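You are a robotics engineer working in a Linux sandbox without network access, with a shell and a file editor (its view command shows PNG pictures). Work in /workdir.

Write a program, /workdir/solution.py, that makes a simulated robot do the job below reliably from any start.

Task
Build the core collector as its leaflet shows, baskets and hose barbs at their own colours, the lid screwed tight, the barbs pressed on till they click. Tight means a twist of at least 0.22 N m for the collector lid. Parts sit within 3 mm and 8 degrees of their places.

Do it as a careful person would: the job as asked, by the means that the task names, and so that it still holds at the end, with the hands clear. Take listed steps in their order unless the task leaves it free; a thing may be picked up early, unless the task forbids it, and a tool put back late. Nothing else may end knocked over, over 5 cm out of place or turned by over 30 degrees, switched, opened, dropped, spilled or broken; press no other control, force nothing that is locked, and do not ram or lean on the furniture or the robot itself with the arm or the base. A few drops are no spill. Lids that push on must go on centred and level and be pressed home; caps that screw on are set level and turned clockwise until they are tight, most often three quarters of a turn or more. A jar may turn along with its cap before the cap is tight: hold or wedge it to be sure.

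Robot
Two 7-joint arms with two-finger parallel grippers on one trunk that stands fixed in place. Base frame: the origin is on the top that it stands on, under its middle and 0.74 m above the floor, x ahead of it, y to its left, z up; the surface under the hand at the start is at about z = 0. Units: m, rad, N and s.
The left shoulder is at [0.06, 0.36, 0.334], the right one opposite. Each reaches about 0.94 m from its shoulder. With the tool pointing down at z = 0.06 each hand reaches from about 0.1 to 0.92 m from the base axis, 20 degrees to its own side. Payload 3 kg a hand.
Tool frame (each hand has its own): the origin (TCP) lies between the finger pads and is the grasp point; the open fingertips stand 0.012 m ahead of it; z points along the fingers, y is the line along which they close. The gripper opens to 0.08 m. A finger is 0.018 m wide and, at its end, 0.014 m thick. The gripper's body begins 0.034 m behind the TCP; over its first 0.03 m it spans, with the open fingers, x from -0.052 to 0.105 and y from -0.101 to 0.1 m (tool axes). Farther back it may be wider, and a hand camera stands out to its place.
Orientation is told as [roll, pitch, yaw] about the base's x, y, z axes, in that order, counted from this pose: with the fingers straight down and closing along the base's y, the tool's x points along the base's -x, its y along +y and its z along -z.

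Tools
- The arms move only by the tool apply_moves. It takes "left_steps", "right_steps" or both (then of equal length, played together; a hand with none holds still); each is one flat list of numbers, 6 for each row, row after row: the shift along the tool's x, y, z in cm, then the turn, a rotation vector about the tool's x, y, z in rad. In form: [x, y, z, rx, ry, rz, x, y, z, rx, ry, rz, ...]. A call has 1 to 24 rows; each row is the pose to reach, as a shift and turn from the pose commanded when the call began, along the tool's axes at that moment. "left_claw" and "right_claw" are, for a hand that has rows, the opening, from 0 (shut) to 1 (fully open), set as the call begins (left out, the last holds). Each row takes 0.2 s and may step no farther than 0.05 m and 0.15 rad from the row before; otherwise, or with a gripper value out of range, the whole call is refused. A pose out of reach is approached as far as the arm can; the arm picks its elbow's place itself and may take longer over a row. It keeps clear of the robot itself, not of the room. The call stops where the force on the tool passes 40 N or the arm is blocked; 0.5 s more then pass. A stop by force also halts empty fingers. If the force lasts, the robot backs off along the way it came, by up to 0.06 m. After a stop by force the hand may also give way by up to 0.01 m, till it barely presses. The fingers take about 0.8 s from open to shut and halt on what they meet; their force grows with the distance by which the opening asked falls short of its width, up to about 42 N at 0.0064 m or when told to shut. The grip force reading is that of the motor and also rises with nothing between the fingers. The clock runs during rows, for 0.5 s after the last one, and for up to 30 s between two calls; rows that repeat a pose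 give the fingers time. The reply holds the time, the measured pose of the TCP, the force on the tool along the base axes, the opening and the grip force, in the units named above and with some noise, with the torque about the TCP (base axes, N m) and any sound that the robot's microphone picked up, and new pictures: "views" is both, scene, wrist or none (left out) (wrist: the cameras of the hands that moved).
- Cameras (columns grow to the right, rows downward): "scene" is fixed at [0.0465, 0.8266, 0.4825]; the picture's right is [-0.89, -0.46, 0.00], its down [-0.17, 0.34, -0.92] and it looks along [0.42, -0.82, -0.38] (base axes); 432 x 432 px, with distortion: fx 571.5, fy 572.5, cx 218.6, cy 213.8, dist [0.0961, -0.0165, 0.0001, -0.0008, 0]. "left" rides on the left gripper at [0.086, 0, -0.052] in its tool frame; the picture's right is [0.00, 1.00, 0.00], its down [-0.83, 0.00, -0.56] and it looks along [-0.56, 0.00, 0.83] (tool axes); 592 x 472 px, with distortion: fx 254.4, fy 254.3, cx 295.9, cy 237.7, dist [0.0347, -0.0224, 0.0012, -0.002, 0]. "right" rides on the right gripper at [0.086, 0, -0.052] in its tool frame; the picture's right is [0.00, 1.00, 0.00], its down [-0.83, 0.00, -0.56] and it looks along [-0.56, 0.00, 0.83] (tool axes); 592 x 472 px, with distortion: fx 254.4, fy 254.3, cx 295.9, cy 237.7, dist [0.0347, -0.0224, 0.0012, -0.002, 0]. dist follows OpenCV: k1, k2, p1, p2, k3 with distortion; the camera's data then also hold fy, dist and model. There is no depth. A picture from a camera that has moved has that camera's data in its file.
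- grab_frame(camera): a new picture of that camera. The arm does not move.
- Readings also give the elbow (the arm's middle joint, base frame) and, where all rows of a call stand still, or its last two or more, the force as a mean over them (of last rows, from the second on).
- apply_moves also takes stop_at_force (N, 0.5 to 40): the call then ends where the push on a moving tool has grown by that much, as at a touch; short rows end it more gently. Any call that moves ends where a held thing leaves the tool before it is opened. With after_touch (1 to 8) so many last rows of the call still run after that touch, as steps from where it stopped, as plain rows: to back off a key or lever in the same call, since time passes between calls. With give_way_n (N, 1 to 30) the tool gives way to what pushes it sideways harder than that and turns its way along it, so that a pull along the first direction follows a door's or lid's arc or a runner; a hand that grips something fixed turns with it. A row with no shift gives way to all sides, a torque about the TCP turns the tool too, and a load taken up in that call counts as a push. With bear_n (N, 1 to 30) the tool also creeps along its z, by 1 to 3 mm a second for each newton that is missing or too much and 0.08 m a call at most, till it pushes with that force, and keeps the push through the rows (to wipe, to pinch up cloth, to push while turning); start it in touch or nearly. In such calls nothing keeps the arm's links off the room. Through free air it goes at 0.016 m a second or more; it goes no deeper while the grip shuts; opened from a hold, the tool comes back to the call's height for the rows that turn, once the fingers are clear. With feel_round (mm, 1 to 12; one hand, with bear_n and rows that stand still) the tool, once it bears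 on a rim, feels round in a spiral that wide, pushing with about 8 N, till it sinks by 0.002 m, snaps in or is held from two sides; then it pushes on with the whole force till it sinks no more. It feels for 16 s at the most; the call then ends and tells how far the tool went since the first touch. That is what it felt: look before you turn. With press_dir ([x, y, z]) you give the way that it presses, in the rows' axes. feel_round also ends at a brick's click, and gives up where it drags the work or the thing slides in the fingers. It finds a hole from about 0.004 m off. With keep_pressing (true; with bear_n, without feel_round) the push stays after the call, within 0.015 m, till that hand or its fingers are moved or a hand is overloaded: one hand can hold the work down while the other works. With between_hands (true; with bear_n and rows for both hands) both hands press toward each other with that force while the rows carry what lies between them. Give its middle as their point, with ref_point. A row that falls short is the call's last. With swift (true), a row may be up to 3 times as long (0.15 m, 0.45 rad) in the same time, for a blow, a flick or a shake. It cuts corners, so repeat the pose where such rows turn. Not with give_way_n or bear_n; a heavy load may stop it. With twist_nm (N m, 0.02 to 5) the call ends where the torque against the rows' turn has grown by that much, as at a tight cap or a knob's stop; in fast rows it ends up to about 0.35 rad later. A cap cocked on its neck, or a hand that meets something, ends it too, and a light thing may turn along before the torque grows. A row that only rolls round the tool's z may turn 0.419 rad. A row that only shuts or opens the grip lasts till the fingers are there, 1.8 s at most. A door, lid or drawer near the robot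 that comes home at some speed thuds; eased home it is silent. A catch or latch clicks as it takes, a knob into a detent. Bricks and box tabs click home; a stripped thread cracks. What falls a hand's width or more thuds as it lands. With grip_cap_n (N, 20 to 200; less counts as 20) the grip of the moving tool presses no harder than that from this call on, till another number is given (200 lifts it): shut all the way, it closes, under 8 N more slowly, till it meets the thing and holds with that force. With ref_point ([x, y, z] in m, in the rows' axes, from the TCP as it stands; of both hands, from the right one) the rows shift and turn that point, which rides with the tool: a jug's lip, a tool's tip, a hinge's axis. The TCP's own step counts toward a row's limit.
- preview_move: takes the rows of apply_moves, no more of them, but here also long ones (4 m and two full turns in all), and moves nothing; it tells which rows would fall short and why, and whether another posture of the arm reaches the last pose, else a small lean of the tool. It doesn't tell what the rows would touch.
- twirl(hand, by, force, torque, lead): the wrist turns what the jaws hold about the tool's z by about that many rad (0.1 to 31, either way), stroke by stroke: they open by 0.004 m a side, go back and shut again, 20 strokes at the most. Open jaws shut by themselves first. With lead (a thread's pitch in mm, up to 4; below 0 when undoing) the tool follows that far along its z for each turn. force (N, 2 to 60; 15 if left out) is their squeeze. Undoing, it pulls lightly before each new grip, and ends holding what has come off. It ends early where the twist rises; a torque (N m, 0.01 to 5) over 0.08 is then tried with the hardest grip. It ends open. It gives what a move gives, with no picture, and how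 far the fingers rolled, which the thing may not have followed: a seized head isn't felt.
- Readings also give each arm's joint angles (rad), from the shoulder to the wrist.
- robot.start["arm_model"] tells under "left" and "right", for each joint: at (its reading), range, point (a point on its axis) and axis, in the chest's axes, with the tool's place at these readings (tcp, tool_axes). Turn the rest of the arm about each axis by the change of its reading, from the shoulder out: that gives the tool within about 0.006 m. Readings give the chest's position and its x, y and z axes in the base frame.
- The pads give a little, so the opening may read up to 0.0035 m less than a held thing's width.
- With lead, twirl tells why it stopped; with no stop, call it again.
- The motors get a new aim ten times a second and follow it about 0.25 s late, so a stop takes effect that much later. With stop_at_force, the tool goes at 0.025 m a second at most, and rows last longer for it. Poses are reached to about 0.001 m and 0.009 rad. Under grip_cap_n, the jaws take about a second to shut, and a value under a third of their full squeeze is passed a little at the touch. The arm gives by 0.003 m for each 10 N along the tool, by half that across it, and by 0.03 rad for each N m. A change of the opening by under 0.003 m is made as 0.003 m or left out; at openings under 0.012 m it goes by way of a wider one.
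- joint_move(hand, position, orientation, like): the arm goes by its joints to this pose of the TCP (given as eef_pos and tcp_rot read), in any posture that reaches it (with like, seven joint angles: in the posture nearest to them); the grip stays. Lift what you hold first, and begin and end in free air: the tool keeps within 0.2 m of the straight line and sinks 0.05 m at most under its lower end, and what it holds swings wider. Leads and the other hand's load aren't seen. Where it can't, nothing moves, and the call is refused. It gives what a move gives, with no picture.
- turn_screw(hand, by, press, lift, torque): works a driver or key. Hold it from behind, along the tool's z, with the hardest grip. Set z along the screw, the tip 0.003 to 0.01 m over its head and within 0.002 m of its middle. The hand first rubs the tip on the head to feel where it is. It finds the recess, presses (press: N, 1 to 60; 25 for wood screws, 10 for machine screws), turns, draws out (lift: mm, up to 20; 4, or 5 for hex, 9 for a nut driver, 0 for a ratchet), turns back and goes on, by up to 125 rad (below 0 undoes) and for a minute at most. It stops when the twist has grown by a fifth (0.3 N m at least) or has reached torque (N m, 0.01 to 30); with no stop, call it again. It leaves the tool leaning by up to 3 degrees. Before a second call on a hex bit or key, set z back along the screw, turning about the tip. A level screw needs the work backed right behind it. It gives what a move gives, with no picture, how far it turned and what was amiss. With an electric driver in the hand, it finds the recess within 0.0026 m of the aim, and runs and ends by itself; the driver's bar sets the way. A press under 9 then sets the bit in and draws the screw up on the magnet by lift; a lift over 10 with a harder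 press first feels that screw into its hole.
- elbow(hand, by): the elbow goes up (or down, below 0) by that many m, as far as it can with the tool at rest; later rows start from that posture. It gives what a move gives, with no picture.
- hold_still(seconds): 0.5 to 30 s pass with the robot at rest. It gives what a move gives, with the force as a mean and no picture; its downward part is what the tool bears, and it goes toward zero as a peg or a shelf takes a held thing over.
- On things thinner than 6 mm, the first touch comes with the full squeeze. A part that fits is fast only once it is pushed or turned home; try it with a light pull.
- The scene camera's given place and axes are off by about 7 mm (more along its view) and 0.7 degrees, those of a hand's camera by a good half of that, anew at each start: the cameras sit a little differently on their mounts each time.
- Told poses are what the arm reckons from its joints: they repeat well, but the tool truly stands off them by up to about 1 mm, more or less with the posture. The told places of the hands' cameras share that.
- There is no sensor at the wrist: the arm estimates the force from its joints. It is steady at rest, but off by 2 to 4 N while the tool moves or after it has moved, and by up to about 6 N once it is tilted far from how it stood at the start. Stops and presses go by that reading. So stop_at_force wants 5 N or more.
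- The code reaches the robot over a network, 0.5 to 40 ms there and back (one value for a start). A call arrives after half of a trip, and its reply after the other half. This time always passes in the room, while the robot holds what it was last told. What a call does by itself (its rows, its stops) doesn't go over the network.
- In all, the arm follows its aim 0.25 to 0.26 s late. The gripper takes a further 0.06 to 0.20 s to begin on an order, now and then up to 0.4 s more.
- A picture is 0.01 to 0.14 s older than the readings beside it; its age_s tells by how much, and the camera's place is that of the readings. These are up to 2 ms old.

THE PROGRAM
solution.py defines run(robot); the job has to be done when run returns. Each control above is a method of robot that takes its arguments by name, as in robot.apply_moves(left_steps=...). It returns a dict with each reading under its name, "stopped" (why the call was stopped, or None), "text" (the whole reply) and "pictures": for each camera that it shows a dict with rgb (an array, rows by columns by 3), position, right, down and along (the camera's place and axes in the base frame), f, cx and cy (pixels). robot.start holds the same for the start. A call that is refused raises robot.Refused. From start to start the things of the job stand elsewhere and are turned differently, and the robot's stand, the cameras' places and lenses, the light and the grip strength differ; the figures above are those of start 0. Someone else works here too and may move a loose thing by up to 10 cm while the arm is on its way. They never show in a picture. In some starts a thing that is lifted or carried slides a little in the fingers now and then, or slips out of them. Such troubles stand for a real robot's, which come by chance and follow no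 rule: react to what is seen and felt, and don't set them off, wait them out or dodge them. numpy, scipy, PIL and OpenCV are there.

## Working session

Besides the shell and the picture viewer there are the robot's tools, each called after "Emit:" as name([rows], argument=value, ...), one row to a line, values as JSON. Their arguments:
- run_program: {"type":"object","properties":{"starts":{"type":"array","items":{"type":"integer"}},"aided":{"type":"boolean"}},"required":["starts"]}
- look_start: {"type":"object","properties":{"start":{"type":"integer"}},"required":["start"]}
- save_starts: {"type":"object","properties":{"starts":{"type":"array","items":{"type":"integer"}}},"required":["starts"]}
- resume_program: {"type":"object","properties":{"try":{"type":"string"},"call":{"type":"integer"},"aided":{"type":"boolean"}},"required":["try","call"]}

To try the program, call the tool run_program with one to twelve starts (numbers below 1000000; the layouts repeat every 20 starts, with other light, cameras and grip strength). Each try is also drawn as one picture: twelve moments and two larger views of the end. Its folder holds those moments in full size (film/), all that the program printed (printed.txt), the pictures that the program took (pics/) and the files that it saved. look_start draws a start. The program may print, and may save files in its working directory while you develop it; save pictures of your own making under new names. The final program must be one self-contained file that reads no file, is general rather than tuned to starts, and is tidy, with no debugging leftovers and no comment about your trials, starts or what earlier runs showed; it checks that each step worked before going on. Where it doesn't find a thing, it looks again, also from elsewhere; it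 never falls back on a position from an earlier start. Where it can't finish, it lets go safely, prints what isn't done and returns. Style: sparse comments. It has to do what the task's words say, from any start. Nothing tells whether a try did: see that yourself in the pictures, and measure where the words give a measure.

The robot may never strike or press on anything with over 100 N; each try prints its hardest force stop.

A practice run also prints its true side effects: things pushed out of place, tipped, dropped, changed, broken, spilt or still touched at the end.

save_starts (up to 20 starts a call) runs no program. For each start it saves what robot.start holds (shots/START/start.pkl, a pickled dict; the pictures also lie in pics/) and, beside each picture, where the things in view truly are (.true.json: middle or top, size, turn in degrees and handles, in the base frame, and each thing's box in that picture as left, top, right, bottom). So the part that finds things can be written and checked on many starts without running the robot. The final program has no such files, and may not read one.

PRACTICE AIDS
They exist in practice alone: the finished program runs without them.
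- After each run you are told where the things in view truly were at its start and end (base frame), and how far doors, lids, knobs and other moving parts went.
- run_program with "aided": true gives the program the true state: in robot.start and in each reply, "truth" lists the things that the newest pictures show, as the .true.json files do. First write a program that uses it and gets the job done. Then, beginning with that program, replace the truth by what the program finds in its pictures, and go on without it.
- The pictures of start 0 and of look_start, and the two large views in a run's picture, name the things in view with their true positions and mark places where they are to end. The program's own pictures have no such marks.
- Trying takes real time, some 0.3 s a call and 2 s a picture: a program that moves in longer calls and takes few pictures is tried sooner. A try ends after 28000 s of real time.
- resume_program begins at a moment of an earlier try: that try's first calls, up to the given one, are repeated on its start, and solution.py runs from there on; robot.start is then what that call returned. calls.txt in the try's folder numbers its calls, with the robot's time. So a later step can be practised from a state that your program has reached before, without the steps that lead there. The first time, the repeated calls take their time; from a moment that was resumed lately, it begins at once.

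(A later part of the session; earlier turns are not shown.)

```bash
cd /workdir/dev; cat s1.py s2.py
```

```text
"""Builds the core collector: sieve, carousel, six baskets, seal ring, lid and two hose barbs."""
import contextlib
import copy
import functools
import itertools
import math
from collections import namedtuple

import cv2
import numpy as np
from scipy.ndimage import map_coordinates
from scipy.spatial.transform import Rotation

UP = np.array([0.0, 0.0, 1.0])
LEVEL = np.eye(3)
DOWNWARD = np.diag([-1.0, 1.0, -1.0])
CAMERA_AT = np.array([0.086, 0.0, -0.052])
CAMERA_AXES = np.array([[0.0, -0.8269, -0.5624], [1.0, 0.0, 0.0], [0.0, -0.5624, 0.8269]])
HAND_ENDS = np.array([[0.0, 0.1, -0.06], [0.0, -0.1, -0.06], [0.107, 0.0, -0.05]])
FINGERTIP = 0.012
BOARD_TOP = 0.008
RACK_TOP = 0.017
BOARD_SIZE = np.array([0.34, 0.58])
BOARD_RGB = np.array([88.0, 100.0, 103.0])

# Middle hue, half width (degrees) and least saturation.
HUES = {"red": (0, 16, 0.35), "orange": (25, 10, 0.42), "yellow": (49, 12, 0.40),
        "green": (141, 24, 0.33), "blue": (218, 14, 0.40), "purple": (262, 24, 0.23)}
# Carousel holes in the leaflet's order, in degrees from the flat of its hub.
HOLES = {"yellow": 30, "orange": -30, "red": -90, "purple": -150, "blue": 150, "green": 90}
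HOLE_CIRCLE = 0.036
PORTS = {"green": 0.046, "blue": -0.046}
STEPS = ["sieve", "carousel"] + [f"{c} basket" for c in HOLES] + ["ring", "lid"] + [f"{c} barb" for c in PORTS]
SEARCH_ORDER = ["carousel", "sieve", "lid", "ring"] + [name for name in STEPS if " " in name]
DECKS = ("cup", "sieve", "carousel", "lid")
KEYED = ("carousel", "lid")
FOUND = 0.5
BLEED = 0.4  # pixels by which a colour may seem to spread past its edge
WIDE_REACH = (14, 9, 6, 4, 2, 2)

# Heights of a part's foot where it is home and where it first meets the collector; how far over its foot it is
# gripped; its width in the grip; the openings to take it and to let it go.
Kind = namedtuple("Kind", "seat entry hold width take release")
KINDS = {"sieve": Kind(0.020, 0.068, 0.0195, 0.0215, (0.040,), 0.032),
         "carousel": Kind(0.042, 0.068, 0.0205, 0.0215, (0.040,), 0.032),
         "basket": Kind(0.024, 0.047, 0.0450, 0.0165, (0.030, 0.023), 0.0215),
         "ring": Kind(0.038, 0.054, 0.0160, 0.0044, (0.020,), 0.012),
         "lid": Kind(0.051, 0.054, 0.0505, 0.0318, (0.048,), 0.044),
         "barb": Kind(0.082, 0.092, 0.0170, 0.0165, (0.030, 0.023), 0.026)}
PITCHES = {kind: (0.0,) if kind == "lid" else (0.0, -0.17, 0.17, -0.34, 0.34, -0.45, 0.55) for kind in KINDS}
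STEEP = math.radians(52)
LID_TURN = math.radians(546)
LID_TIGHT = 0.046
LID_LEAD = (KINDS["lid"].seat - LID_TIGHT) / LID_TURN
FACET = math.tau / 8
KNOB_SPAN = 0.0325


class Trouble(Exception):
    """A step went wrong in a way that a fresh look may put right."""


def turn(v):
    return cv2.Rodrigues(np.asarray(v, float))[0]


def turn_of(R):
    return Rotation.from_matrix(R).as_rotvec()


def spin(angle):
    return turn([0.0, 0.0, angle])


def unit(v):
    v = np.asarray(v, float)
    return v / np.maximum(np.linalg.norm(v, axis=-1, keepdims=True), 1e-12)


def wrap(angle):
    return (angle + math.pi) % math.tau - math.pi


def heading(angle):
    return np.stack([np.cos(angle), np.sin(angle), np.zeros_like(angle, float)], -1)


def at_height(p, z):
    return np.array([p[0], p[1], z])


def apart(a, b):
    return math.hypot(a[0] - b[0], a[1] - b[1])


def angles(count):
    return np.arange(count) * math.tau / count


def tool_axes(yaw, pitch=0.0):
    """Fingers down at pitch 0; a positive pitch lifts the camera."""
    return spin(yaw) @ turn([0.0, pitch, 0.0]) @ DOWNWARD


def lying(yaw, tilt=math.pi / 2):
    return spin(yaw) @ turn([0.0, tilt, 0.0])


def righted(R):
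    """The upright pose nearest to R."""
    axis = np.cross(R[:, 2], UP)
    return turn(unit(axis) * math.atan2(np.linalg.norm(axis), R[2, 2])) @ R


# A tube along the part's z. Its edges to look for: "side" outline, "top" outer circle, "bore" inner circle.
Tube = namedtuple("Tube", "radius foot top bore at colour edges", defaults=(0.0, (0.0, 0.0), "grey", ()))


def hole_at(colour):
    return HOLE_CIRCLE * heading(math.radians(HOLES[colour]))


def shape_of(kind, colour):
    if kind == "cup":
        return [Tube(0.068, 0.0, 0.010), Tube(0.066, 0.0256, 0.0296, 0.054, colour="white", edges=("side",)),
                Tube(0.058, 0.010, 0.0456, 0.054, edges=("side", "bore")), Tube(0.005, 0.010, 0.060)]
    if kind == "socket":
        return [Tube(0.012, BOARD_TOP, RACK_TOP)]
    if kind == "sieve":
        return [Tube(0.0523, 0.002, 0.0035, edges=("side",)), Tube(0.011, 0.0, 0.0215, 0.0064, edges=("bore",))]
    if kind == "carousel":
        return [Tube(0.0525, 0.0, 0.0045), Tube(0.011, 0.0045, 0.023)] + [
            Tube(0.0134, 0.0045, 0.0048, 0.0097, hole_at(c)[:2], c, ("side",)) for c in HOLES]
    if kind == "basket":
        return [Tube(0.0084, 0.001, 0.0455, colour=colour, edges=("side",))]
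    if kind == "ring":
        return [Tube(0.0654, 0.0005, 0.008, 0.0589, colour="red", edges=("side", "hollow"))]
    if kind == "lid":
        return ([Tube(0.0645, 0.0, 0.0346, colour="clear"), Tube(0.0165, 0.0346, 0.0535, colour="white", edges=("side",))]
                + [Tube(0.0113, 0.0346, 0.035, 0.0, (0.0, y), c, ("side",)) for c, y in PORTS.items()]
                + [Tube(0.004, 0.035, 0.046, 0.0, (0.0, y)) for y in PORTS.values()])
    return [Tube(radius, foot, top, colour=colour, edges=("side",))
            for radius, foot, top in ((0.0086, 0.0005, 0.017), (0.0044, 0.017, 0.0293), (0.0034, 0.0293, 0.033))]


class Body:
    """A rigid thing made of parallel tubes; p is the middle of its foot, R its axes."""

    def __init__(self, name, p=(0.0, 0.0, 0.0), R=LEVEL):
        self.name = name
        self.colour, self.kind = name.split()[0], name.split()[-1]
        self.p, self.R = np.array(p, float), np.array(R, float)
        self.tubes = shape_of(self.kind, self.colour)
        self.height = max(t.top for t in self.tubes)
        self.radius = self.tubes[0].radius
        self.wide = self.radius > 0.03

    def at(self, p, R=None):
        other = copy.copy(self)
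        other.p, other.R = np.array(p, float), self.R if R is None else R
        return other

    def world(self, points):
        return self.p + np.asarray(points) @ self.R.T

    def local(self, points):
        return (points - self.p) @ self.R

    @property
    def middle(self):
        return self.p + self.R[:, 2] * self.height / 2

    @property
    def tilt(self):
        return math.acos(np.clip(self.R[2, 2], -1, 1))

    @property
    def fallen(self):
        return self.tilt > 0.8

    @property
    def pointing(self):
        return math.atan2(self.R[1, 2], self.R[0, 2])

    def distance(self, points):
        q, nearest = self.local(points), np.inf
        for t in self.tubes:
            rho = np.hypot(q[..., 0] - t.at[0], q[..., 1] - t.at[1])
            across = np.maximum(rho - t.radius, t.bore - rho) if t.bore else rho - t.radius
            along = np.maximum(t.foot - q[..., 2], q[..., 2] - t.top)
            gap = np.hypot(np.maximum(across, 0), np.maximum(along, 0)) + np.minimum(np.maximum(across, along), 0)
            nearest = np.minimum(nearest, gap)
        return nearest

    def crossing(self, tube, eye, points, grow):
        """Where the rays from eye first meet the tube, as a share of the way to each point."""
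        o = self.local(eye) - [tube.at[0], tube.at[1], 0.0]
        d = (points - eye) @ self.R + 1e-12
        a, b = d[:, 0] ** 2 + d[:, 1] ** 2, d[:, :2] @ o[:2]

        def chord(radius):
            square = b * b - a * (o[0] ** 2 + o[1] ** 2 - radius ** 2)
            half = np.sqrt(np.maximum(square, 0))
            return (-b - half) / a, (-b + half) / a

        ends = (np.array([[tube.foot - grow], [tube.top + grow]]) - o[2]) / d[:, 2]
        enter, leave = chord(tube.radius + grow)
        enter, leave = np.maximum(enter, ends.min(0)), np.minimum(leave, ends.max(0))
        if tube.bore:
            begin, end = chord(tube.bore - grow)
            enter = np.where((begin < enter) & (enter < end), end, enter)
        return np.where((enter < leave) & (enter > 0), enter, np.inf)

    def skin(self):
        rings = [np.r_[t.at, z] + t.radius * heading(angles(8 + int(t.radius / 0.003)))
                 for t in self.tubes for z in np.linspace(t.foot, t.top, 2 + int((t.top - t.foot) / 0.015))]
        return np.vstack(rings)


def circle(tube, radius, z, count=48):
    return np.r_[tube.at, z] + radius * heading(angles(count))


def finger_boxes(width):
    """Corners of the pads and of the slanting parts behind them, in the tool frame."""
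    sections = ((0.012, 0.0, 0.014), (-0.010, 0.0, 0.015)), ((-0.008, 0.004, 0.016), (-0.045, 0.019, 0.036))
    return [np.array([[x, side * (width / 2 + y), z] for z, *span in box for y in span for x in (-0.0095, 0.0095)])
            for box in sections for side in (-1, 1)]


class View:
    """A picture of a hand's camera, placed by the tool's pose and the calibrated mount."""

    def __init__(self, picture, tool_p, tool_R, width, mount, gain, carried=None):
        self.rgb = cv2.GaussianBlur(picture["rgb"].astype(np.float32), (0, 0), 0.6)
        self.focal = np.array([picture["f"], picture.get("fy", picture["f"])])
        self.centre = np.array([picture["cx"], picture["cy"]])
        self.dist = np.array(picture.get("dist", np.zeros(5)), float)
        self.tool_p, self.tool_R, self.carried = tool_p, tool_R, carried
        self.seat(mount)
        self.balance(gain)
        self.open = np.ones(self.rgb.shape[:2], np.uint8)
        for box in finger_boxes(width):
            cv2.fillConvexPoly(self.open, cv2.convexHull(self.project(tool_p + box @ tool_R.T).astype(np.int32)), 0)
        self.open[int(self.project(tool_p + tool_R @ [0.025, 0.0, -0.030])[1]):] = 0
        self.open = cv2.erode(self.open, np.ones((7, 7)), borderValue=0)

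    def seat(self, mount):
        self.mount, self.maps = mount, {}
        self.p = self.tool_p + self.tool_R @ (CAMERA_AT + mount[:3])
        self.R = self.tool_R @ CAMERA_AXES @ turn(mount[3:])

    def balance(self, gain):
        self.gain, self.layers = np.float32(gain), {}
        self.hue, self.saturation, self.value = cv2.split(cv2.cvtColor(self.rgb * self.gain, cv2.COLOR_RGB2HSV))

    def project(self, points):
        q = (points - self.p) @ self.R
        x, y = np.moveaxis(q[..., :2] / np.maximum(q[..., 2:], 1e-3), -1, 0)
        r2 = np.minimum(x * x + y * y, 2.6)
        k1, k2, p1, p2, k3 = self.dist
        g = 1 + r2 * (k1 + r2 * (k2 + r2 * k3))
        x0, y0 = np.clip(x, -2, 2), np.clip(y, -2, 2)
        bent = [x * g + 2 * p1 * x0 * y0 + p2 * (r2 + 2 * x0 * x0), y * g + p1 * (r2 + 2 * y0 * y0) + 2 * p2 * x0 * y0]
        return np.stack(bent, -1) * self.focal + self.centre

    def rays(self, pixels):
        flat = cv2.undistortPoints(((np.asarray(pixels, float) - self.centre) / self.focal).reshape(-1, 1, 2),
                                   np.eye(3), self.dist).reshape(-1, 2)
        return unit(np.c_[flat, np.ones(len(flat))] @ self.R.T)

    def on_plane(self, pixels, z):
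        rays = self.rays(pixels)
        return self.p + rays * ((z - self.p[2]) / np.minimum(rays[:, 2:], -1e-3))

    def sample(self, image, pixels, order=1):
        return map_coordinates(image, [pixels[..., 1], pixels[..., 0]], order=order, output=np.float32)

    def shows(self, points):
        return self.sample(self.open, self.project(points), 0) > 0

    def strength(self, colour):
        if colour not in HUES:
            return self.value * (1 - self.saturation) if colour == "white" else self.value
        if colour not in self.layers:
            middle, half, _ = HUES[colour]
            window = np.clip((half - abs((self.hue - middle + 180) % 360 - 180)) / 6 + 0.5, 0, 1)
            self.layers[colour] = window * self.saturation * self.value
        return self.layers[colour]

    def mask(self, colour):
        return (self.strength(colour) > np.maximum(HUES[colour][2] * self.value, 12)) & (self.open > 0)


def pierced(view, body):
    """Whether a close view shows dark holes all over the sieve's face, or over a basket's nearer end."""
    if body.kind == "sieve":
        radii, z, size, depth = (0.020, 0.026, 0.032), 0.0035, 9, 0.1
    else:
        radii, z, size, depth = (0.0015, 0.003, 0.0045), body.height * (body.local(view.p)[2] > 0), 5, 0.04
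    face = body.world(np.vstack([circle(body.tubes[0], radius, z, 96) for radius in radii]))
    dots = cv2.morphologyEx(view.value, cv2.MORPH_BLACKHAT, np.ones((size, size))) / np.maximum(view.value, 1)
    note("pierced", body, np.percentile(view.sample(dots, view.project(face)), 88))  #dev
    return np.mean(view.sample(dots, view.project(face)) > depth) > 0.12


def outline(view, body, tube, edge):
    """Points along one edge of a tube (body frame), with their outward normals in the picture."""
    radius = tube.bore if edge in ("bore", "hollow") else tube.radius
    points = circle(tube, radius, tube.top)
    if edge == "side":
        points = np.vstack([points, circle(tube, radius, tube.foot)])
    elif edge == "hollow":
        far = (points - body.local(view.p))[:, :2] * (points - points.mean(0))[:, :2]
        points[far.sum(1) > 0, 2] = tube.foot
    q = (body.world(points) - view.p) @ view.R
    if q[:, 2].min() < 0.015:
        return np.zeros((0, 3)), np.zeros((0, 2))
    if edge == "side":
        points = points[cv2.convexHull(np.float32(q[:, :2] / q[:, 2:]), returnPoints=False)[:, 0]]
    points = np.vstack([points, points[:1]])
    pixels = view.project(body.world(points))
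    way = np.r_[0, np.cumsum(np.linalg.norm(np.diff(pixels, axis=0), axis=1))]
    stations = np.linspace(0, way[-1], int(np.clip(way[-1] / 2.5, 16, 160)), endpoint=False)
    points = np.stack([np.interp(stations, way, points[:, i]) for i in range(3)], 1)
    pixels = view.project(body.world(points))
    tangents = unit(np.roll(pixels, -1, 0) - np.roll(pixels, 1, 0))
    normals = np.c_[tangents[:, 1], -tangents[:, 0]]
    outward = np.sign(np.sum(normals * (pixels - pixels.mean(0))))
    return points, normals * (outward if edge in ("side", "top") else -outward)


def in_sight(view, body, tube, edge, points, others):
    """Which edge points lie in the picture, unhidden and not against more of the same colour."""
    spots = body.world(points)
    seen = view.shows(spots)
    short = 1 - 0.003 / np.linalg.norm(spots - view.p, axis=1)
    for t in body.tubes:
        if t is tube and edge == "bore":
            continue
        if t is not tube and t.colour != "clear":
            alike = edge == "side" and (t.colour == tube.colour or body.kind == "cup") and bool(t.edges)
            seen &= body.crossing(t, view.p, spots, 0.0003) >= (np.inf if alike else short)
    for other in [*others, view.carried]:
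        for t in other.tubes if other and other.name != body.name else ():
            if t.colour != "clear":
                alike = t.colour == tube.colour and t.colour in HUES
                seen &= other.crossing(t, view.p, spots, 0.001) >= (np.inf if alike else short)
    return seen


Match = namedtuple("Match", "view points pixels normals found count")


def match_edges(view, body, others, reach):
    """Looks across each expected edge for the strongest step of the right colour."""
    matches = []
    offsets = np.arange(-reach - 1, reach + 1.01, 0.5)
    for tube in body.tubes:
        for edge in tube.edges:
            points, normals = outline(view, body, tube, edge)
            count = len(points)
            seen = in_sight(view, body, tube, edge, points, others)
            points, normals = points[seen], normals[seen]
            pixels = view.project(body.world(points))
            profile = view.sample(view.strength(tube.colour), pixels[:, None] + offsets[:, None] * normals[:, None])
            drop = profile[:, :-2] - profile[:, 2:]
            if tube.colour == "grey":
                drop = abs(drop)
            inner = drop[:, 1:-1]
            peaks = np.where((inner >= drop[:, :-2]) & (inner >= drop[:, 2:]), inner, 0)
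            k = np.argmax(peaks * np.exp(-0.5 * (offsets[2:-2] / reach) ** 2), 1)
            before, best, after = (drop[np.arange(len(k)), k + i] for i in range(3))
            shift = offsets[k + 2] + np.clip(0.25 * (before - after) / np.minimum(before - 2 * best + after, -1e-6), -0.5, 0.5)
            found = peaks[np.arange(len(k)), k] > (4.0 if tube.colour in HUES else 3.0)
            matches.append(Match(view, points, pixels + shift[:, None] * normals, normals, found, count))
    return matches


Fit = namedtuple("Fit", "body support seen")


def fit(body, views, spread, others=(), axes=LEVEL, pivot=None, reaches=(8, 5, 3, 2, 2), mount_spread=(0,) * 6):
    """Lays the body's edges on those in the views.

    spread is how far it may be off, as three shifts along and three turns about axes.
    Gives the body as fitted, the share of its visible edge that was met, and the share that is visible.
    """
    sigma = np.r_[spread, mount_spread, BLEED]
    free = np.flatnonzero(sigma)
    pivot = body.middle if pivot is None else pivot
    mount = views[0].mount

    def posed(x):
        change = np.zeros(13)
        change[free] = x * sigma[free]
        for view in views if any(mount_spread) else ():
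            view.seat(mount + change[6:12])
        rotation = turn(axes @ change[3:6])
        return body.at(pivot + axes @ change[:3] + rotation @ (body.p - pivot), rotation @ body.R)

    def misses(x):
        trial = posed(x)
        gaps = [np.sum((m.view.project(trial.world(m.points)) - m.pixels) * m.normals, 1) for m in matches]
        return np.concatenate(gaps) + BLEED * x[-1]

    x = np.zeros(len(free))
    for reach in reaches:
        trial = posed(x)
        matches = [m for view in views for m in match_edges(view, trial, others, reach)]
        found = np.concatenate([m.found for m in matches])
        if found.sum() < 8:
            return Fit(body, 0.0, len(found) / max(1, sum(m.count for m in matches)))
        worth = min(1.0, 30 * len(views) / found.sum()) / 0.35 ** 2
        slope = (np.stack([misses(x + 1e-3 * e) for e in np.eye(len(x))], 1) - misses(x)[:, None]) / 1e-3
        for scale in (reach / 2, reach / 3, reach / 4, reach / 5):
            miss = misses(x)
            weight = worth * found / (1 + (miss / scale) ** 2) * min(1.0, (0.7 / scale) ** 2)
            x = x - np.linalg.solve((slope.T * weight) @ slope + np.eye(len(x)), (slope.T * weight) @ miss + x)
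    support = np.mean(found & (abs(misses(x)) < 1.0))
    return Fit(posed(x), support, len(found) / sum(m.count for m in matches))
```

```bash
cd /workdir/dev; cat s3.py
```

```text
CELL = 0.002
GRID = np.stack(np.meshgrid(np.arange(0.03, 0.65, CELL), np.arange(-0.62, 0.62, CELL), [0.0], indexing="ij"), -1)[:, :, 0]


def from_above(view, image, z):
    """The image laid out on the grid at height z, and where the camera sees it."""
    if z not in view.maps:
        view.maps[z] = view.project(GRID + z * UP).astype(np.float32)
    return cv2.remap(image, view.maps[z], None, cv2.INTER_LINEAR), cv2.remap(view.open, view.maps[z], None, cv2.INTER_NEAREST) > 0


def peaks(heat, count, spacing):
    heat = heat.copy()
    for _ in range(count):
        cell = np.unravel_index(np.argmax(heat), heat.shape)
        yield cell
        cv2.circle(heat, (int(cell[1]), int(cell[0])), round(spacing / CELL), -1.0, -1)


def white_balance(view):
    """Gains that bring the board, which fills the middle of the work place, to its own colour."""
    colours, seen = from_above(view, view.rgb, BOARD_TOP)
    middle = (abs(GRID[..., 0] - 0.33) < 0.12) & (abs(GRID[..., 1]) < 0.18)
    return BOARD_RGB / np.median(colours[seen & middle], 0)


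class Ground:
    """The board, the low rack on it, and the room to leave for the leaflet and the bins behind it."""

    def __init__(self, views, bodies):
        dark, narrow = np.zeros((2, *GRID.shape[:2]), np.uint8)
        for view in views:
            colours, seen = from_above(view, view.rgb * view.gain, BOARD_TOP)
            ratio = np.log(np.maximum(colours, 1) / BOARD_RGB)
            dark |= seen & (abs(ratio.mean(-1)) < 0.35) & (np.ptp(ratio, axis=-1) < 0.2)
            white, seen = from_above(view, view.strength("white"), RACK_TOP)
            narrow |= seen & (white > 125) & (cv2.morphologyEx(white, cv2.MORPH_TOPHAT, np.ones((23, 23))) > 35)
        share = cv2.blur(np.float32(dark), tuple(np.int32(BOARD_SIZE[::-1] / CELL).tolist()), borderType=cv2.BORDER_CONSTANT)
        self.middle = GRID[next(peaks(share, 1, 0))]
        narrow &= self.inside(GRID) > 0.02
        for body in bodies:
            if body.wide:
                narrow &= np.linalg.norm((GRID - body.p)[..., :2], axis=-1) > body.radius + 0.012
        narrow = cv2.morphologyEx(narrow, cv2.MORPH_CLOSE, np.ones((13, 13)))
        narrow = cv2.morphologyEx(narrow, cv2.MORPH_OPEN, np.ones((8, 8)))
        self.to_rack = CELL * np.minimum(cv2.distanceTransform(1 - narrow, cv2.DIST_L2, 5), 1000)

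    def inside(self, points):
        return np.min(BOARD_SIZE / 2 - abs(points - self.middle)[..., :2], -1)

    def height(self, points):
        return np.where(self.inside(points) > 0, BOARD_TOP, 0.0)

    def behind(self, points):
        x, y, z = np.moveaxis(points - self.middle, -1, 0)
        x, y = x - BOARD_SIZE[0] / 2, abs(y)
        leaflet = np.maximum((0.008 - x) * math.cos(0.52) + z * math.sin(0.52), y - 0.22)
        bins = np.maximum.reduce([-0.02 - x, 0.32 - y, z - 0.06])
        return np.minimum(leaflet, bins)

    def distance(self, points):
        cells = (points[..., :2] - GRID[0, 0, :2]) / CELL
        rack = map_coordinates(self.to_rack, np.moveaxis(cells, -1, 0), order=1, mode="nearest")
        return np.minimum(np.hypot(rack, np.maximum(points[..., 2] - RACK_TOP, 0)), self.behind(points))


def circle_votes(view, tube, edge, z):
    """How well each cell would do as the middle of this edge, from 0 to 1."""
    layer, seen = from_above(view, view.strength(tube.colour), z)
    layer = cv2.GaussianBlur(layer, (0, 0), 0.8)
    slope = cv2.Sobel(layer, -1, 0, 1, scale=-1 / 8) + 1j * cv2.Sobel(layer, -1, 1, 0, scale=-1 / 8)
    slope = seen * slope / np.hypot(abs(slope), 4.0)
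    radius = (tube.bore if edge != "side" else tube.radius) / CELL
    steps = np.arange(-int(radius) - 3, int(radius) + 4)
    spokes = steps[:, None] + 1j * steps
    weight = np.exp(-0.5 * (abs(spokes) - radius) ** 2)
    spokes = spokes / np.maximum(abs(spokes), 1) * (1 if edge == "side" else -1)
    if tube.colour == "grey":
        slope, spokes = slope ** 2, spokes ** 2
    stamp = spokes * weight / weight.sum()
    return sum(cv2.filter2D(np.float32(part(slope)), -1, np.float32(part(stamp))) for part in (np.real, np.imag))


def round_guesses(body, view, floor):
    """Likely level poses of a wide part, from the circles on it."""
    votes = [(t, circle_votes(view, t, edge, round(floor + t.top, 3))) for t in body.tubes for edge in t.edges]
    yaws = angles(36) if body.kind in ("carousel", "lid") else [0.0]
    heat = np.array([sum(np.roll(v, np.int32(np.round(-spin(yaw)[:2, :2] @ t.at / CELL)), (0, 1)) for t, v in votes)
                     for yaw in yaws])
    return [body.at(at_height(GRID[cell], floor), spin(yaws[np.argmax(heat[:, cell[0], cell[1]])]))
            for cell in peaks(heat.max(0), 3, 0.03)]


def cover(view, body, mask):
    """The share of the body's outline that the mask fills, less the share of a band round it."""
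    hulls = [view.project(body.world(np.vstack([circle(t, t.radius, z, 12) for z in (t.foot, t.top)]))) for t in body.tubes]
    band = max(2, round(0.004 * view.focal[0] / np.linalg.norm(body.middle - view.p)))
    low = np.maximum(np.vstack(hulls).min(0).astype(int) - band, 0)
    high = np.maximum(np.vstack(hulls).max(0).astype(int) + band + 2, 0)
    window = np.s_[low[1]:high[1], low[0]:high[0]]
    drawn = np.zeros_like(view.open[window])
    if drawn.size == 0:
        return 0.0
    for hull in hulls:
        cv2.fillConvexPoly(drawn, cv2.convexHull(np.int32((hull - low) * 16)), 1, shift=4)
    around = cv2.dilate(drawn, np.ones((2 * band + 1,) * 2)) > drawn
    return mask[window][drawn > 0].sum() / max(drawn.sum(), 1) - mask[window][around].sum() / max(around.sum(), 1)


def slim_guesses(body, view, floors, allowed):
    """Likely standing or lying poses of a basket or a barb, from the patches of its colour."""
    mask = view.mask(body.colour)
    count, labels, stats, centres = cv2.connectedComponentsWithStats(np.uint8(mask))
    guesses = []
    for patch in range(1, count):
        distance = np.linalg.norm(view.on_plane(centres[patch], 0.02)[0] - view.p)
        area = stats[patch, cv2.CC_STAT_AREA] * (distance / view.focal[0]) ** 2
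        if not 0.8e-4 < area < 40e-4:
            continue
        spots = [centres[patch]]
        if area > 2.2 * body.radius * body.height:
            pixels = np.argwhere(labels == patch)[:, ::-1]
            spread, ways = np.linalg.eigh(np.cov(pixels.T))
            spots += [centres[patch] + k * ways[:, 1] * math.sqrt(spread[1]) for k in (-1, 1)]
        along = body.height * (0.5 if body.kind == "basket" else 0.4)
        for floor, R in itertools.product(floors, [LEVEL] + [lying(a) for a in angles(16)]):
            for p in view.on_plane(spots, floor + (along if R is LEVEL else body.radius)):
                guess = body.at(p - along * R[:, 2], R)
                if allowed(guess, floor):
                    guesses.append((cover(view, guess, mask), patch, guess))
    guesses.sort(key=lambda g: -g[0])
    kinds = {}
    for score, patch, guess in guesses:
        if score > 0.25:
            kinds.setdefault((patch, guess.R is LEVEL), []).append(guess)
    return [guess for alike in list(kinds.values())[:5] for guess in alike[:2]]


class World:
    """Where the parts are, and which of them are built in."""

    def __init__(self):
        self.bodies, self.built, self.ground = {}, ["cup"], None

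    def __getitem__(self, name):
        if name not in self.bodies:
            raise Trouble(f"the {name} is not to be seen")
        return self.bodies[name]

    def others(self, name):
        return [body for body in self.bodies.values() if body.name != name]

    def seat(self, name):
        part = Body(name)
        p = self["cup"].p
        if part.kind == "basket":
            p = self["carousel"].world(hole_at(part.colour))
        elif part.kind == "barb":
            p = self["lid"].world([0.0, PORTS[part.colour], 0.035])
        return part.at(at_height(p, KINDS[part.kind].seat))

    def deck(self):
        """Height of the topmost plate of the collector."""
        return max(self[name].p[2] + self[name].tubes[0].top for name in self.built if name in DECKS)

    def holes(self):
        built = "carousel" in self.built
        return [at_height(self["carousel"].world(hole_at(c)), KINDS["basket"].seat) for c in HOLES if built]

    def in_hole(self, body):
        return body.kind == "basket" and not body.fallen and any(apart(p, body.middle) < 0.005 for p in self.holes())

    def floor(self, body):
        if self.in_hole(body):
            return KINDS["basket"].seat
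        if not body.wide and apart(body.middle, self["cup"].p) < 0.056:
            return self.deck()
        return float(self.ground.height(body.middle))

    def at_rest(self, body):
        """The nearest pose in which the part would lie still."""
        floor = self.floor(body)
        if body.fallen:
            R = lying(body.pointing)
            return body.at(at_height(body.middle, floor + body.radius) - R[:, 2] * body.height / 2, R)
        off = -self.ground.inside(body.p)
        if body.wide and 0 < off < body.radius:
            slope = BOARD_TOP / (body.radius + off)
            beyond = (abs(body.p - self.ground.middle)[:2] - BOARD_SIZE / 2 >= off - 1e-9) * np.sign(body.p - self.ground.middle)[:2]
            return body.at(at_height(body.p, slope * body.radius), turn(slope * np.cross(UP, [*beyond, 0.0])) @ righted(body.R))
        return body.at(at_height(body.middle, floor), righted(body.R))

    def slide(self, body, views, slack, sink=0.0, lean=0.0, reaches=WIDE_REACH):
        yaw = 0.25 if body.fallen else 0.12 if body.kind in KEYED else 0.0
        hiding = self.others(body.name)
        if body.kind == "basket" and not body.fallen and self.ground.distance(body.p[None])[0] < 0.008:
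            hiding.append(Body("socket", at_height(body.p, 0.0)))
        found = fit(body, views, (slack, slack, sink, lean, lean, yaw), hiding, reaches=reaches)
        body = found.body
        return found._replace(body=body.at(body.p, lying(body.pointing, body.tilt))) if body.fallen else found

    def refit(self, body, views, slack=0.005):
        """Fits a loose part as resting flat, unless the views show that it leans or lies on something."""
        free = self.slide(body, views, slack, 0.003, 0.08 if body.wide else 0.15)
        flat = max((self.slide(self.at_rest(b), views, slack) for b in (body, free.body)), key=lambda f: f.support)
        if self.in_hole(body):
            return self.slide(flat.body.at(flat.body.p, body.R), views, 0.0015, 0.0005, 0.1)
        raised = abs(free.body.middle[2] - flat.body.middle[2]) > (0.003 if body.wide else 0.005)
        leaning = abs(free.body.tilt - flat.body.tilt) > (0.04 if body.wide else 0.2)
        return free if (raised or leaning) and free.support > flat.support + 0.1 and self.propped(free.body) else flat

    def propped(self, body):
        """Whether the part is near enough to anything to lean on it."""
        skin = body.world(body.skin())
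        gaps = [self.ground.distance(skin), abs(self.ground.inside(skin))] + [b.distance(skin) for b in self.others(body.name)]
        return body.wide or np.min(gaps) < 0.008

    def clashes(self, body):
        if body.wide:
            core, gap = body.world(body.skin()), -0.005
        else:
            core, gap = body.world(np.outer([0.25, 0.5, 0.75], UP) * body.height), 0.002
        return any(other.distance(core).min() < gap for other in self.others(body.name)
                   if not (other.name == "carousel" and self.in_hole(body)))

    def plausible(self, body, floor):
        return (abs(floor - self.floor(body)) < 0.001 and self.ground.inside(body.middle) > -0.2
                and self.ground.behind(body.middle) > 0 and not self.clashes(body))

    def score(self, found, views):
        body = found.body
        score = found.support * min(1.0, found.seen * len(views) / 0.3)
        if not (body.wide or self.in_hole(body)):
            score = (score + max(cover(view, body, view.mask(body.colour)) for view in views)) / 2
        elif body.kind == "sieve":
            face = body.world(np.vstack([circle(body.tubes[0], radius, 0.003) for radius in (0.02, 0.035)]))
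            score *= max(np.median(view.sample(view.strength("white"), view.project(face))) for view in views) > 85
        return score

    def note_best(self, fits, views):
        score, body = max(((self.score(f, views), f.body) for f in fits if not self.clashes(f.body)),
                          key=lambda s: s[0], default=(0.0, None))
        if body: note("best", body, round(score, 2))  #dev
        if score > FOUND:
            self.bodies[body.name] = body
        return score > FOUND

    def confirm(self, body, views):
        return self.note_best([self.refit(body, views)], views)

    def search(self, name, views, hints=()):
        """Looks for a loose part all over the views."""
        part = Body(name)
        hints = [*hints, *(part.at(p) for p in self.holes() if part.kind == "basket")]
        fits = [self.refit(hint, views, 0.008) for hint in hints]
        for view in views:
            if part.wide:
                fits += [self.refit(guess, views) for guess in round_guesses(part, view, BOARD_TOP)]
            else:
                floors = 0.0, BOARD_TOP, self.deck()
                fits += [self.slide(guess, views, 0.005) for guess in slim_guesses(part, view, floors, self.plausible)]
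        return self.note_best(fits, views)

    def follow(self, name, views):
        """Refits a part of the collector, wherever that stands now, and shifts the rest with it."""
        old = self.bodies.setdefault(name, Body(name, BOARD_TOP * UP))
        found = self.slide(old, views, 0.003)
        if self.score(found, views) < FOUND:
            fits = [self.slide(guess, views, 0.005) for view in views for guess in round_guesses(old, view, old.p[2])]
            found = max(fits, key=lambda f: self.score(f, views))
        note("follow", found.body, round(found.support, 2), round(found.seen, 2))  #dev
        if self.score(found, views) < FOUND:
            return False
        self.bodies.update({n: self[n].at(self[n].p + found.body.p - old.p) for n in self.built})
        self.bodies[name] = found.body
        return True

    def sits(self, name, views):
        """Whether close views show the part in its place; None where they show too little of it."""
        seat = self.seat(name)
        seat = seat.at(at_height(seat.p, LID_TIGHT if name == "lid" else seat.p[2]), righted(self[name].R))
        if seat.kind == "sieve":
            self.bodies[name] = seat
            return all(pierced(view, seat) for view in views)
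        turns = [seat.R] + [round_guesses(seat, view, seat.p[2])[0].R for view in views if seat.kind in KEYED]
        sink = 0.0005 if seat.kind == "basket" else 0.002
        found = max((self.slide(seat.at(seat.p, R), views, 0.002, sink, lean, (9, 6, 4, 3, 2, 2))
                     for R in turns for lean in ((0.1,) if seat.wide else (0.0, 0.1))),
                    key=lambda f: f.support - 0.2 * (not seat.wide and f.body.tilt > 0.01))
        off = found.body.middle - seat.middle
        note("sits", found.body, off * 1e3, round(found.support, 2), round(found.seen, 2))  #dev
        if found.seen < 0.2:
            return None
        good = bool(found.support > FOUND and np.linalg.norm(off) < 0.0028 and found.body.tilt < (0.05 if seat.wide else 0.1))
        if found.support > FOUND:
            self.bodies[name] = seat.at(seat.p, righted(found.body.R)) if good and seat.wide else found.body
        return good
```

```bash
cd /workdir/dev; cat s4.py
```

```text
class Arm:
    def __init__(self, robot, side):
        self.robot, self.side = robot, side
        self.sign = 1 if side == "left" else -1
        self.shoulder = np.array(robot.start["chest position"]) + [0.06, 0.36 * self.sign, 0.0]
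        self.other_shoulder = self.shoulder * [1, -1, 1]
        self.mount, self.gain = np.zeros(6), np.ones(3)
        self.held, self.parked, self.clicked = None, False, False
        self.read(robot.start)

    def read(self, reply):
        self.p = np.array(reply[self.side + "_eef_pos"], float)
        self.R = Rotation.from_euler("xyz", reply[self.side + "_tcp_rot"]).as_matrix() @ DOWNWARD
        self.force = np.array(reply[self.side + "_ft_force"], float)
        self.width = reply[self.side + "_width"]
        self.twisted = abs(reply[self.side + "_joint angles"][2]) > 1.6
        self.stopped = reply["stopped"]
        self.short = "out of reach" in reply["text"]
        self.clicked |= any("heard" in line and "snap" in line for line in reply["text"].splitlines())

    def bearing(self, p):
        return math.atan2(p[1] - self.shoulder[1], p[0] - self.shoulder[0])

    def easy_yaw(self, p):
        """The yaw at which the last joint stands in the middle of its range."""
        return self.bearing(p) - self.sign * 0.785

    def yaw_at(self, p, R):
        return self.easy_yaw(p) + wrap(math.atan2(-R[0, 1], R[1, 1]) - self.easy_yaw(p))

    def posture(self, p, R):
        """The wrist's place with the elbow up, and how awkward the pose is (infinite: out of reach)."""
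        z = R[:, 2]
        flange = p - 0.207 * z - self.shoulder
        out = forearm = unit(at_height(flange, 0.0))
        for _ in range(4):
            side = forearm + 0.6 * out
            side = unit(side - (side @ z) * z)
            wrist = flange - 0.088 * side
            span = np.linalg.norm(wrist)
            corner = math.acos(np.clip((span ** 2 + 0.3928 ** 2 - 0.3266 ** 2) / (2 * span * 0.3928), -1, 1))
            slope = math.asin(wrist[2] / span) - corner - 0.2116
            forearm = math.cos(slope) * unit(at_height(wrist, 0.0)) + math.sin(slope) * UP
        bend = math.atan2(forearm @ side, forearm @ z)
        roll = abs(wrap(math.atan2(np.cross(side, R[:, 0]) @ z, -side @ R[:, 0]) + self.sign * 0.785))
        roll = max(roll, abs(self.yaw_at(p, R) - self.easy_yaw(p)))
        near, beside = np.linalg.norm(flange[:2]), flange + self.shoulder - self.other_shoulder
        past = np.linalg.norm(beside[:2]) - 0.15 * max(0.0, 0.06 - self.sign * beside[1]) / 0.3
        ends = min(apart(p + R @ end, base) for end in HAND_ENDS for base in (self.shoulder, self.other_shoulder))
        if not (span < 0.705 and bend > -0.25 and roll < (2.55 if near > 0.32 else 1.6)
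                and near > 0.275 and past > 0.207 and ends > 0.125):
            return wrist + self.shoulder, math.inf
        excess = ((0.38 - near) / 0.04, (span - 0.66) / 0.03, (0.3 - bend) / 0.3, (roll - 1.8) / 0.4,
                  (0.26 - past) / 0.025, (0.16 - ends) / 0.02)
        return wrist + self.shoulder, sum(max(e, 0.0) ** 2 for e in excess)

    def outside(self, p):
        """The nearest place with room to turn the hand beside the arms' bases."""
        base = min(self.shoulder, self.other_shoulder, key=lambda b: apart(b, p))
        room = 0.33 if base is self.shoulder else 0.28
        return p + max(0.0, room - apart(p, base)) * unit(at_height(p - base, 0.0))

    def call(self, poses, opening=None, **options):
        """Rows count from the measured pose, which makes up for the arm's small lasting errors."""
        rows = [float(v) for p, R in poses for v in (*(100 * (p - self.p) @ self.R), *turn_of(self.R.T @ R))]
        if opening is not None:
            options[self.side + "_claw"] = min(1.0, opening / 0.08)
        reply = self.robot.apply_moves(**{self.side + "_steps": rows}, **options)
        self.read(reply)
        if self.held and self.width < 0.5 * KINDS[self.held.kind].width:
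            self.held = None
            raise Trouble("the part has slipped out")
        return reply

    def path(self, p, R, step, swing):
        twist = self.yaw_at(p, R) - self.yaw_at(self.p, self.R)
        lean = turn_of(self.R.T @ spin(-twist) @ R)
        count = math.ceil(max(np.linalg.norm(p - self.p) / step, (abs(twist) + np.linalg.norm(lean)) / swing, 1))
        return [(self.p + (p - self.p) * t, spin(twist * t) @ self.R @ turn(lean * t)) for t in np.arange(1, count + 1) / count]

    def attempt(self, p, R=None, step=0.035, swing=0.13, rest=0, **options):
        """Moves straight to the pose; False where something stopped it."""
        R = self.R if R is None else R
        while True:
            poses = self.path(np.array(p, float), R, step, swing)
            self.call((poses + poses[-1:] * rest)[:24], **options)
            if self.short:
                raise Trouble("a pose is out of reach")
            if self.stopped or len(poses) <= 24:
                return not self.stopped

    def move(self, p, R=None, **options):
        if not self.attempt(p, R, **options):
            raise Trouble(f"a move was stopped: {self.stopped}")

    def rise(self, z, step=0.02):
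        """Goes up, and away from the arms' bases once it is over the parts."""
        if self.p[2] < min(z, 0.13) - 0.002 and apart(self.outside(self.p), self.p) > 0.01:
            self.move(at_height(self.p, min(z, 0.13)), step=step)
        if self.p[2] < z - 0.002 or apart(self.outside(self.p), self.p) > 0.01:
            self.move(self.outside(at_height(self.p, max(z, self.p[2]))), step=step)

    def sink(self, p, R=None, step=0.0015, force=7.0):
        """Goes down gently till it is there or meets something; gives the height still missing."""
        while True:
            before = self.p[2]
            if self.attempt(p, R, step=step, stop_at_force=force) or before - self.p[2] < 0.003:
                return self.p[2] - p[2]

    def grip(self, opening, **options):
        for _ in range(3):
            self.call([(self.p, self.R)] * 2, opening, **options)
            if not self.stopped:
                return
        raise Trouble("the fingers are held up")

    def look(self):
        picture = self.call([(self.p, self.R)], views="wrist")["pictures"][self.side]
        return View(picture, self.p, self.R, self.width, self.mount, self.gain, self.held and self.carried())

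    def hold(self, body):
        self.held = body.at((body.p - self.p) @ self.R, self.R.T @ body.R)

    def carried(self):
        return self.held.at(self.p + self.R @ self.held.p, self.R @ self.held.R)

    def pose_for(self, goal):
        """The tool pose that brings the held part to the goal."""
        R = goal.R @ self.held.R.T
        return goal.p - R @ self.held.p, R

    def park(self):
        if not self.parked:
            self.rise(0.2, 0.035)
            self.move([0.44, self.sign * 0.42, 0.32], tool_axes(0.2 * self.sign), step=0.045)
            self.move([0.33, self.sign * 0.70, 0.32], tool_axes(0.9 * self.sign), step=0.045)
            self.parked = True
        if self.twisted:
            # With the upper arm rolled over, the elbow can't swing clear of the other arm.
            with contextlib.suppress(self.robot.Refused):
                self.read(self.robot.joint_move(hand=self.side, position=self.p.tolist(), orientation=[0.0, 0.0, 0.9 * self.sign],
                                                like=self.robot.start[self.side + "_joint angles"]))

    def unpark(self):
        if self.parked:
            self.move([0.44, self.sign * 0.42, 0.32], tool_axes(0.2 * self.sign), step=0.045)
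            self.parked = False


@functools.lru_cache
def hand_points(opening):
    """Points on the fingers and the body of the hand, in the tool frame."""
    sections = [(z, 0.0, 0.0145) for z in (0.012, 0.005, -0.002, -0.009)] + [(-0.019, 0.008, 0.022), (-0.029, 0.012, 0.028)]
    points = [(x, side * (opening / 2 + y), z) for z, near, far in sections for y in np.linspace(near, far, 4)
              for x in np.linspace(-0.009, 0.009, 4) for side in (-1, 1)]
    for (x0, x1), half, z in (((-0.025, 0.025), 0.101, -0.034), ((-0.033, 0.033), 0.103, -0.055), ((-0.034, 0.034), 0.103, -0.08),
                              ((0.065, 0.107), 0.02, -0.040), ((0.035, 0.107), 0.02, -0.065), ((-0.052, -0.035), 0.03, -0.05)):
        points += itertools.product(np.linspace(x0, x1, 5), np.linspace(-half, half, 2 + int(half / 0.006)), [z])
    return np.vstack([points] + [r * heading(angles(16)) + z * UP for r, z in ((0.09, -0.11), (0.09, -0.15), (0.06, -0.21))])


# The tool's pose in the frame of the part that it grips; extra is the width beyond that of the part's usual grip.
Grasp = namedtuple("Grasp", "p R opening cost extra", defaults=(0.0, 0.0))
Plan = namedtuple("Plan", "cost arm grasp goal")
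LOW_PITCHES = (0.0, -0.25, 0.25, 0.55, 0.85)


def low_grasp(body, along, R, opening, cost=0.0, extra=0.0, aside=0.0):
    """A grasp on a lying part, as deep as the fingertips can go; R is the tool's axes with the part along x."""
    height = 0.0013 - body.radius - (hand_points(opening)[:32] @ R[2]).min()
    point = [along, aside, 0.0] + R[:, 2] * height / R[2, 2]
    return Grasp(point @ lying(0), lying(0).T @ R, opening, cost, extra)


def side_grasps(body):
    middle, play = (0.023, 0.012) if body.kind == "basket" else (0.009, 0.004)
    return [low_grasp(body, middle + k * play, turn([roll, 0, 0]) @ tool_axes(yaw, pitch), opening,
                      4 * abs(pitch) + 15 * abs(roll) + abs(k) + i)
            for yaw in (0, math.pi) for pitch in LOW_PITCHES for roll in (0, -0.08, 0.08, -0.16, 0.16)
            for k in (0, -1, 1) for i, opening in enumerate(KINDS[body.kind].take)]


def end_grasps(body):
    return [low_grasp(body, body.height / 2, tool_axes(yaw, pitch), body.height + gap, 4 + 4 * abs(pitch) + abs(k) + i,
                      body.height - KINDS[body.kind].width, 0.004 * k)
            for yaw in (-math.pi / 2, math.pi / 2) for pitch in LOW_PITCHES
            for k in (0, -1, 1) for i, gap in enumerate((0.014, 0.007))]


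def top_grasps(body):
    if body.fallen:
        return side_grasps(body) + end_grasps(body)
    kind, grasps = KINDS[body.kind], []
    for yaw in FACET * np.array([1.5, 2.5, -1.5, -2.5]) if body.kind == "lid" else angles(24):
        point = 0.0622 * heading(yaw + math.pi / 2) if body.kind == "ring" else np.zeros(3)
        for side, pitch in itertools.product((0, math.pi) if body.kind == "ring" else (0,), PITCHES[body.kind]):
            grasps += [Grasp(point + (kind.hold + 0.007 * abs(pitch)) * UP, tool_axes(yaw + side, pitch), opening,
                             (pitch / 0.15) ** 2 + i) for i, opening in enumerate(kind.take)]
    return grasps


def steep_grasps(body):
    """A lying part taken from over its top end, so that tipping the hand stands it up."""
    return [low_grasp(body, 0.030 if body.kind == "basket" else 0.005, tool_axes(0.0, STEEP), KINDS[body.kind].take[0])]


class Planner:
    """Chooses arm, grasp and goal by the arm's posture and the room round the hand."""

    def __init__(self, world, arms):
        self.world, self.arms, self.failed = world, arms, []

    def room(self, points, name):
        gaps = [self.world.ground.distance(points).min()]
        for body in self.world.others(name):
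            near = points[np.abs(points - body.middle).max(1) < body.radius + body.height / 2 + 0.02]
            if len(near):
                gaps.append(body.distance(near).min())
        return min(gaps + [0.02])

    def cost(self, arm, body, grasp, opening):
        p, R = body.world(grasp.p), body.R @ grasp.R
        wrist, strain = arm.posture(p, R)
        if strain == math.inf:
            return strain
        points = np.vstack([p + hand_points(opening) @ R.T, wrist - 0.075 * UP])
        room = self.room(points, body.name)
        if room < 0.0006 or (points[:, 2] - self.world.ground.height(points)).min() < 0.0003:
            return math.inf
        return strain + 0.006 / room

    def best_goal(self, arm, grasp, goals, start, bound=math.inf):
        """Goals are pairs of a posed part and a cost; start is the tool's yaw before."""
        ranked = []
        for goal, cost in goals:
            p, R = goal.world(grasp.p), goal.R @ grasp.R
            if goal.kind == "lid":
                cost += 2 * max(0.0, arm.easy_yaw(p) - arm.yaw_at(p, R))
            ranked.append((cost + 0.25 * abs(arm.yaw_at(p, R) - start), goal))
        best = Plan(bound, arm, grasp, None)
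        for cost, goal in sorted(ranked, key=lambda r: r[0]):
            if cost < best.cost:
                cost += self.cost(arm, goal, grasp, KINDS[goal.kind].release + grasp.extra)
                if cost < best.cost:
                    best = Plan(cost, arm, grasp, goal)
        return best

    def plan(self, body, grasps, goals):
        best = Plan(math.inf, None, None, None)
        for arm in sorted(self.arms, key=lambda a: a.parked):
            picks = [(grasp.cost + arm.parked + self.cost(arm, body, grasp, grasp.opening)
                      + sum(1 + 2 * (np.trace(R.T @ body.R @ grasp.R) > 2.9) for a, R in self.failed if a is arm), grasp)
                     for grasp in grasps]
            for cost, grasp in sorted(picks, key=lambda r: r[0])[:max(8, 600 // max(1, len(goals)))]:
                if cost < best.cost:
                    start = arm.yaw_at(body.world(grasp.p), body.R @ grasp.R)
                    found = self.best_goal(arm, grasp, goals, start, best.cost - cost)
                    if found.goal:
                        best = found._replace(cost=cost + found.cost)
        return best

    def blocker(self, body, grasps, goals):
        """The loose part to put elsewhere first: a neighbour in the way, or else the part itself."""
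        world = self.world
        for other in sorted(world.others(body.name), key=lambda b: apart(b.middle, body.middle) - b.radius)[:4]:
            if other.name not in world.built:
                del world.bodies[other.name]
                helps = self.plan(body, grasps, goals).goal
                world.bodies[other.name] = other
                if helps:
                    return other
        return body

    def seats(self, body):
        seat = self.world.seat(body.name)
        if seat.kind == "carousel":
            return [(seat, 0.0)]
        if seat.kind == "lid":
            return [(seat.at(seat.p, spin(LID_TURN + a)), 10 * abs(wrap(a))) for a in angles(12)]
        lifts = {"basket": (0.0, 0.005, 0.011), "ring": (0.017,)}.get(seat.kind, (0.0,))
        return [(seat.at(seat.p + lift * UP, spin(yaw)), 800 * (lift - lifts[0])) for lift in lifts for yaw in angles(24)]

    def free_spots(self, body, count):
        """Open places on the board, the roomiest first."""
        ground = self.world.ground
        spots = GRID[::15, ::15].reshape(-1, 3) + 0.014 * UP
        gaps = np.minimum.reduce([ground.distance(spots), ground.inside(spots) + 0.025]
                                 + [other.distance(spots) for other in self.world.others(body.name)])
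        order = np.argsort(-gaps)[:count]
        return [at_height(spots[i], BOARD_TOP) for i in order if gaps[i] > body.radius + 0.015 and ground.inside(spots[i]) > 0.025]

    def resting_goals(self, body, tilt=None):
        tilt = body.fallen * math.pi / 2 if tilt is None else tilt
        lift = body.radius * math.sin(tilt)
        return [(body.at(spot + lift * UP, lying(yaw, tilt)), 3 * apart(spot, body.p))
                for spot in self.free_spots(body, 25) for yaw in angles(8)]

    def standing_goals(self, body):
        """The part is let go leaning a little, as the hand can't tip all the way, and rights itself."""
        return self.resting_goals(body, 0.14 if body.kind == "basket" else 0.22)

    def lying_goals(self, body):
        """Places to lay a slim part where a steep grasp is easy."""
        goals = []
        for spot, arm in itertools.product(self.free_spots(body, 40), self.arms):
            R = lying(arm.bearing(spot))
            goal = body.at(spot + body.radius * UP - R[:, 2] * body.height / 2, R)
            grasp = steep_grasps(goal)[0]
            goals.append((goal, self.cost(arm, goal, grasp, grasp.opening) + 3 * apart(spot, body.p)))
        return sorted(goals, key=lambda g: g[1])[:16]
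```

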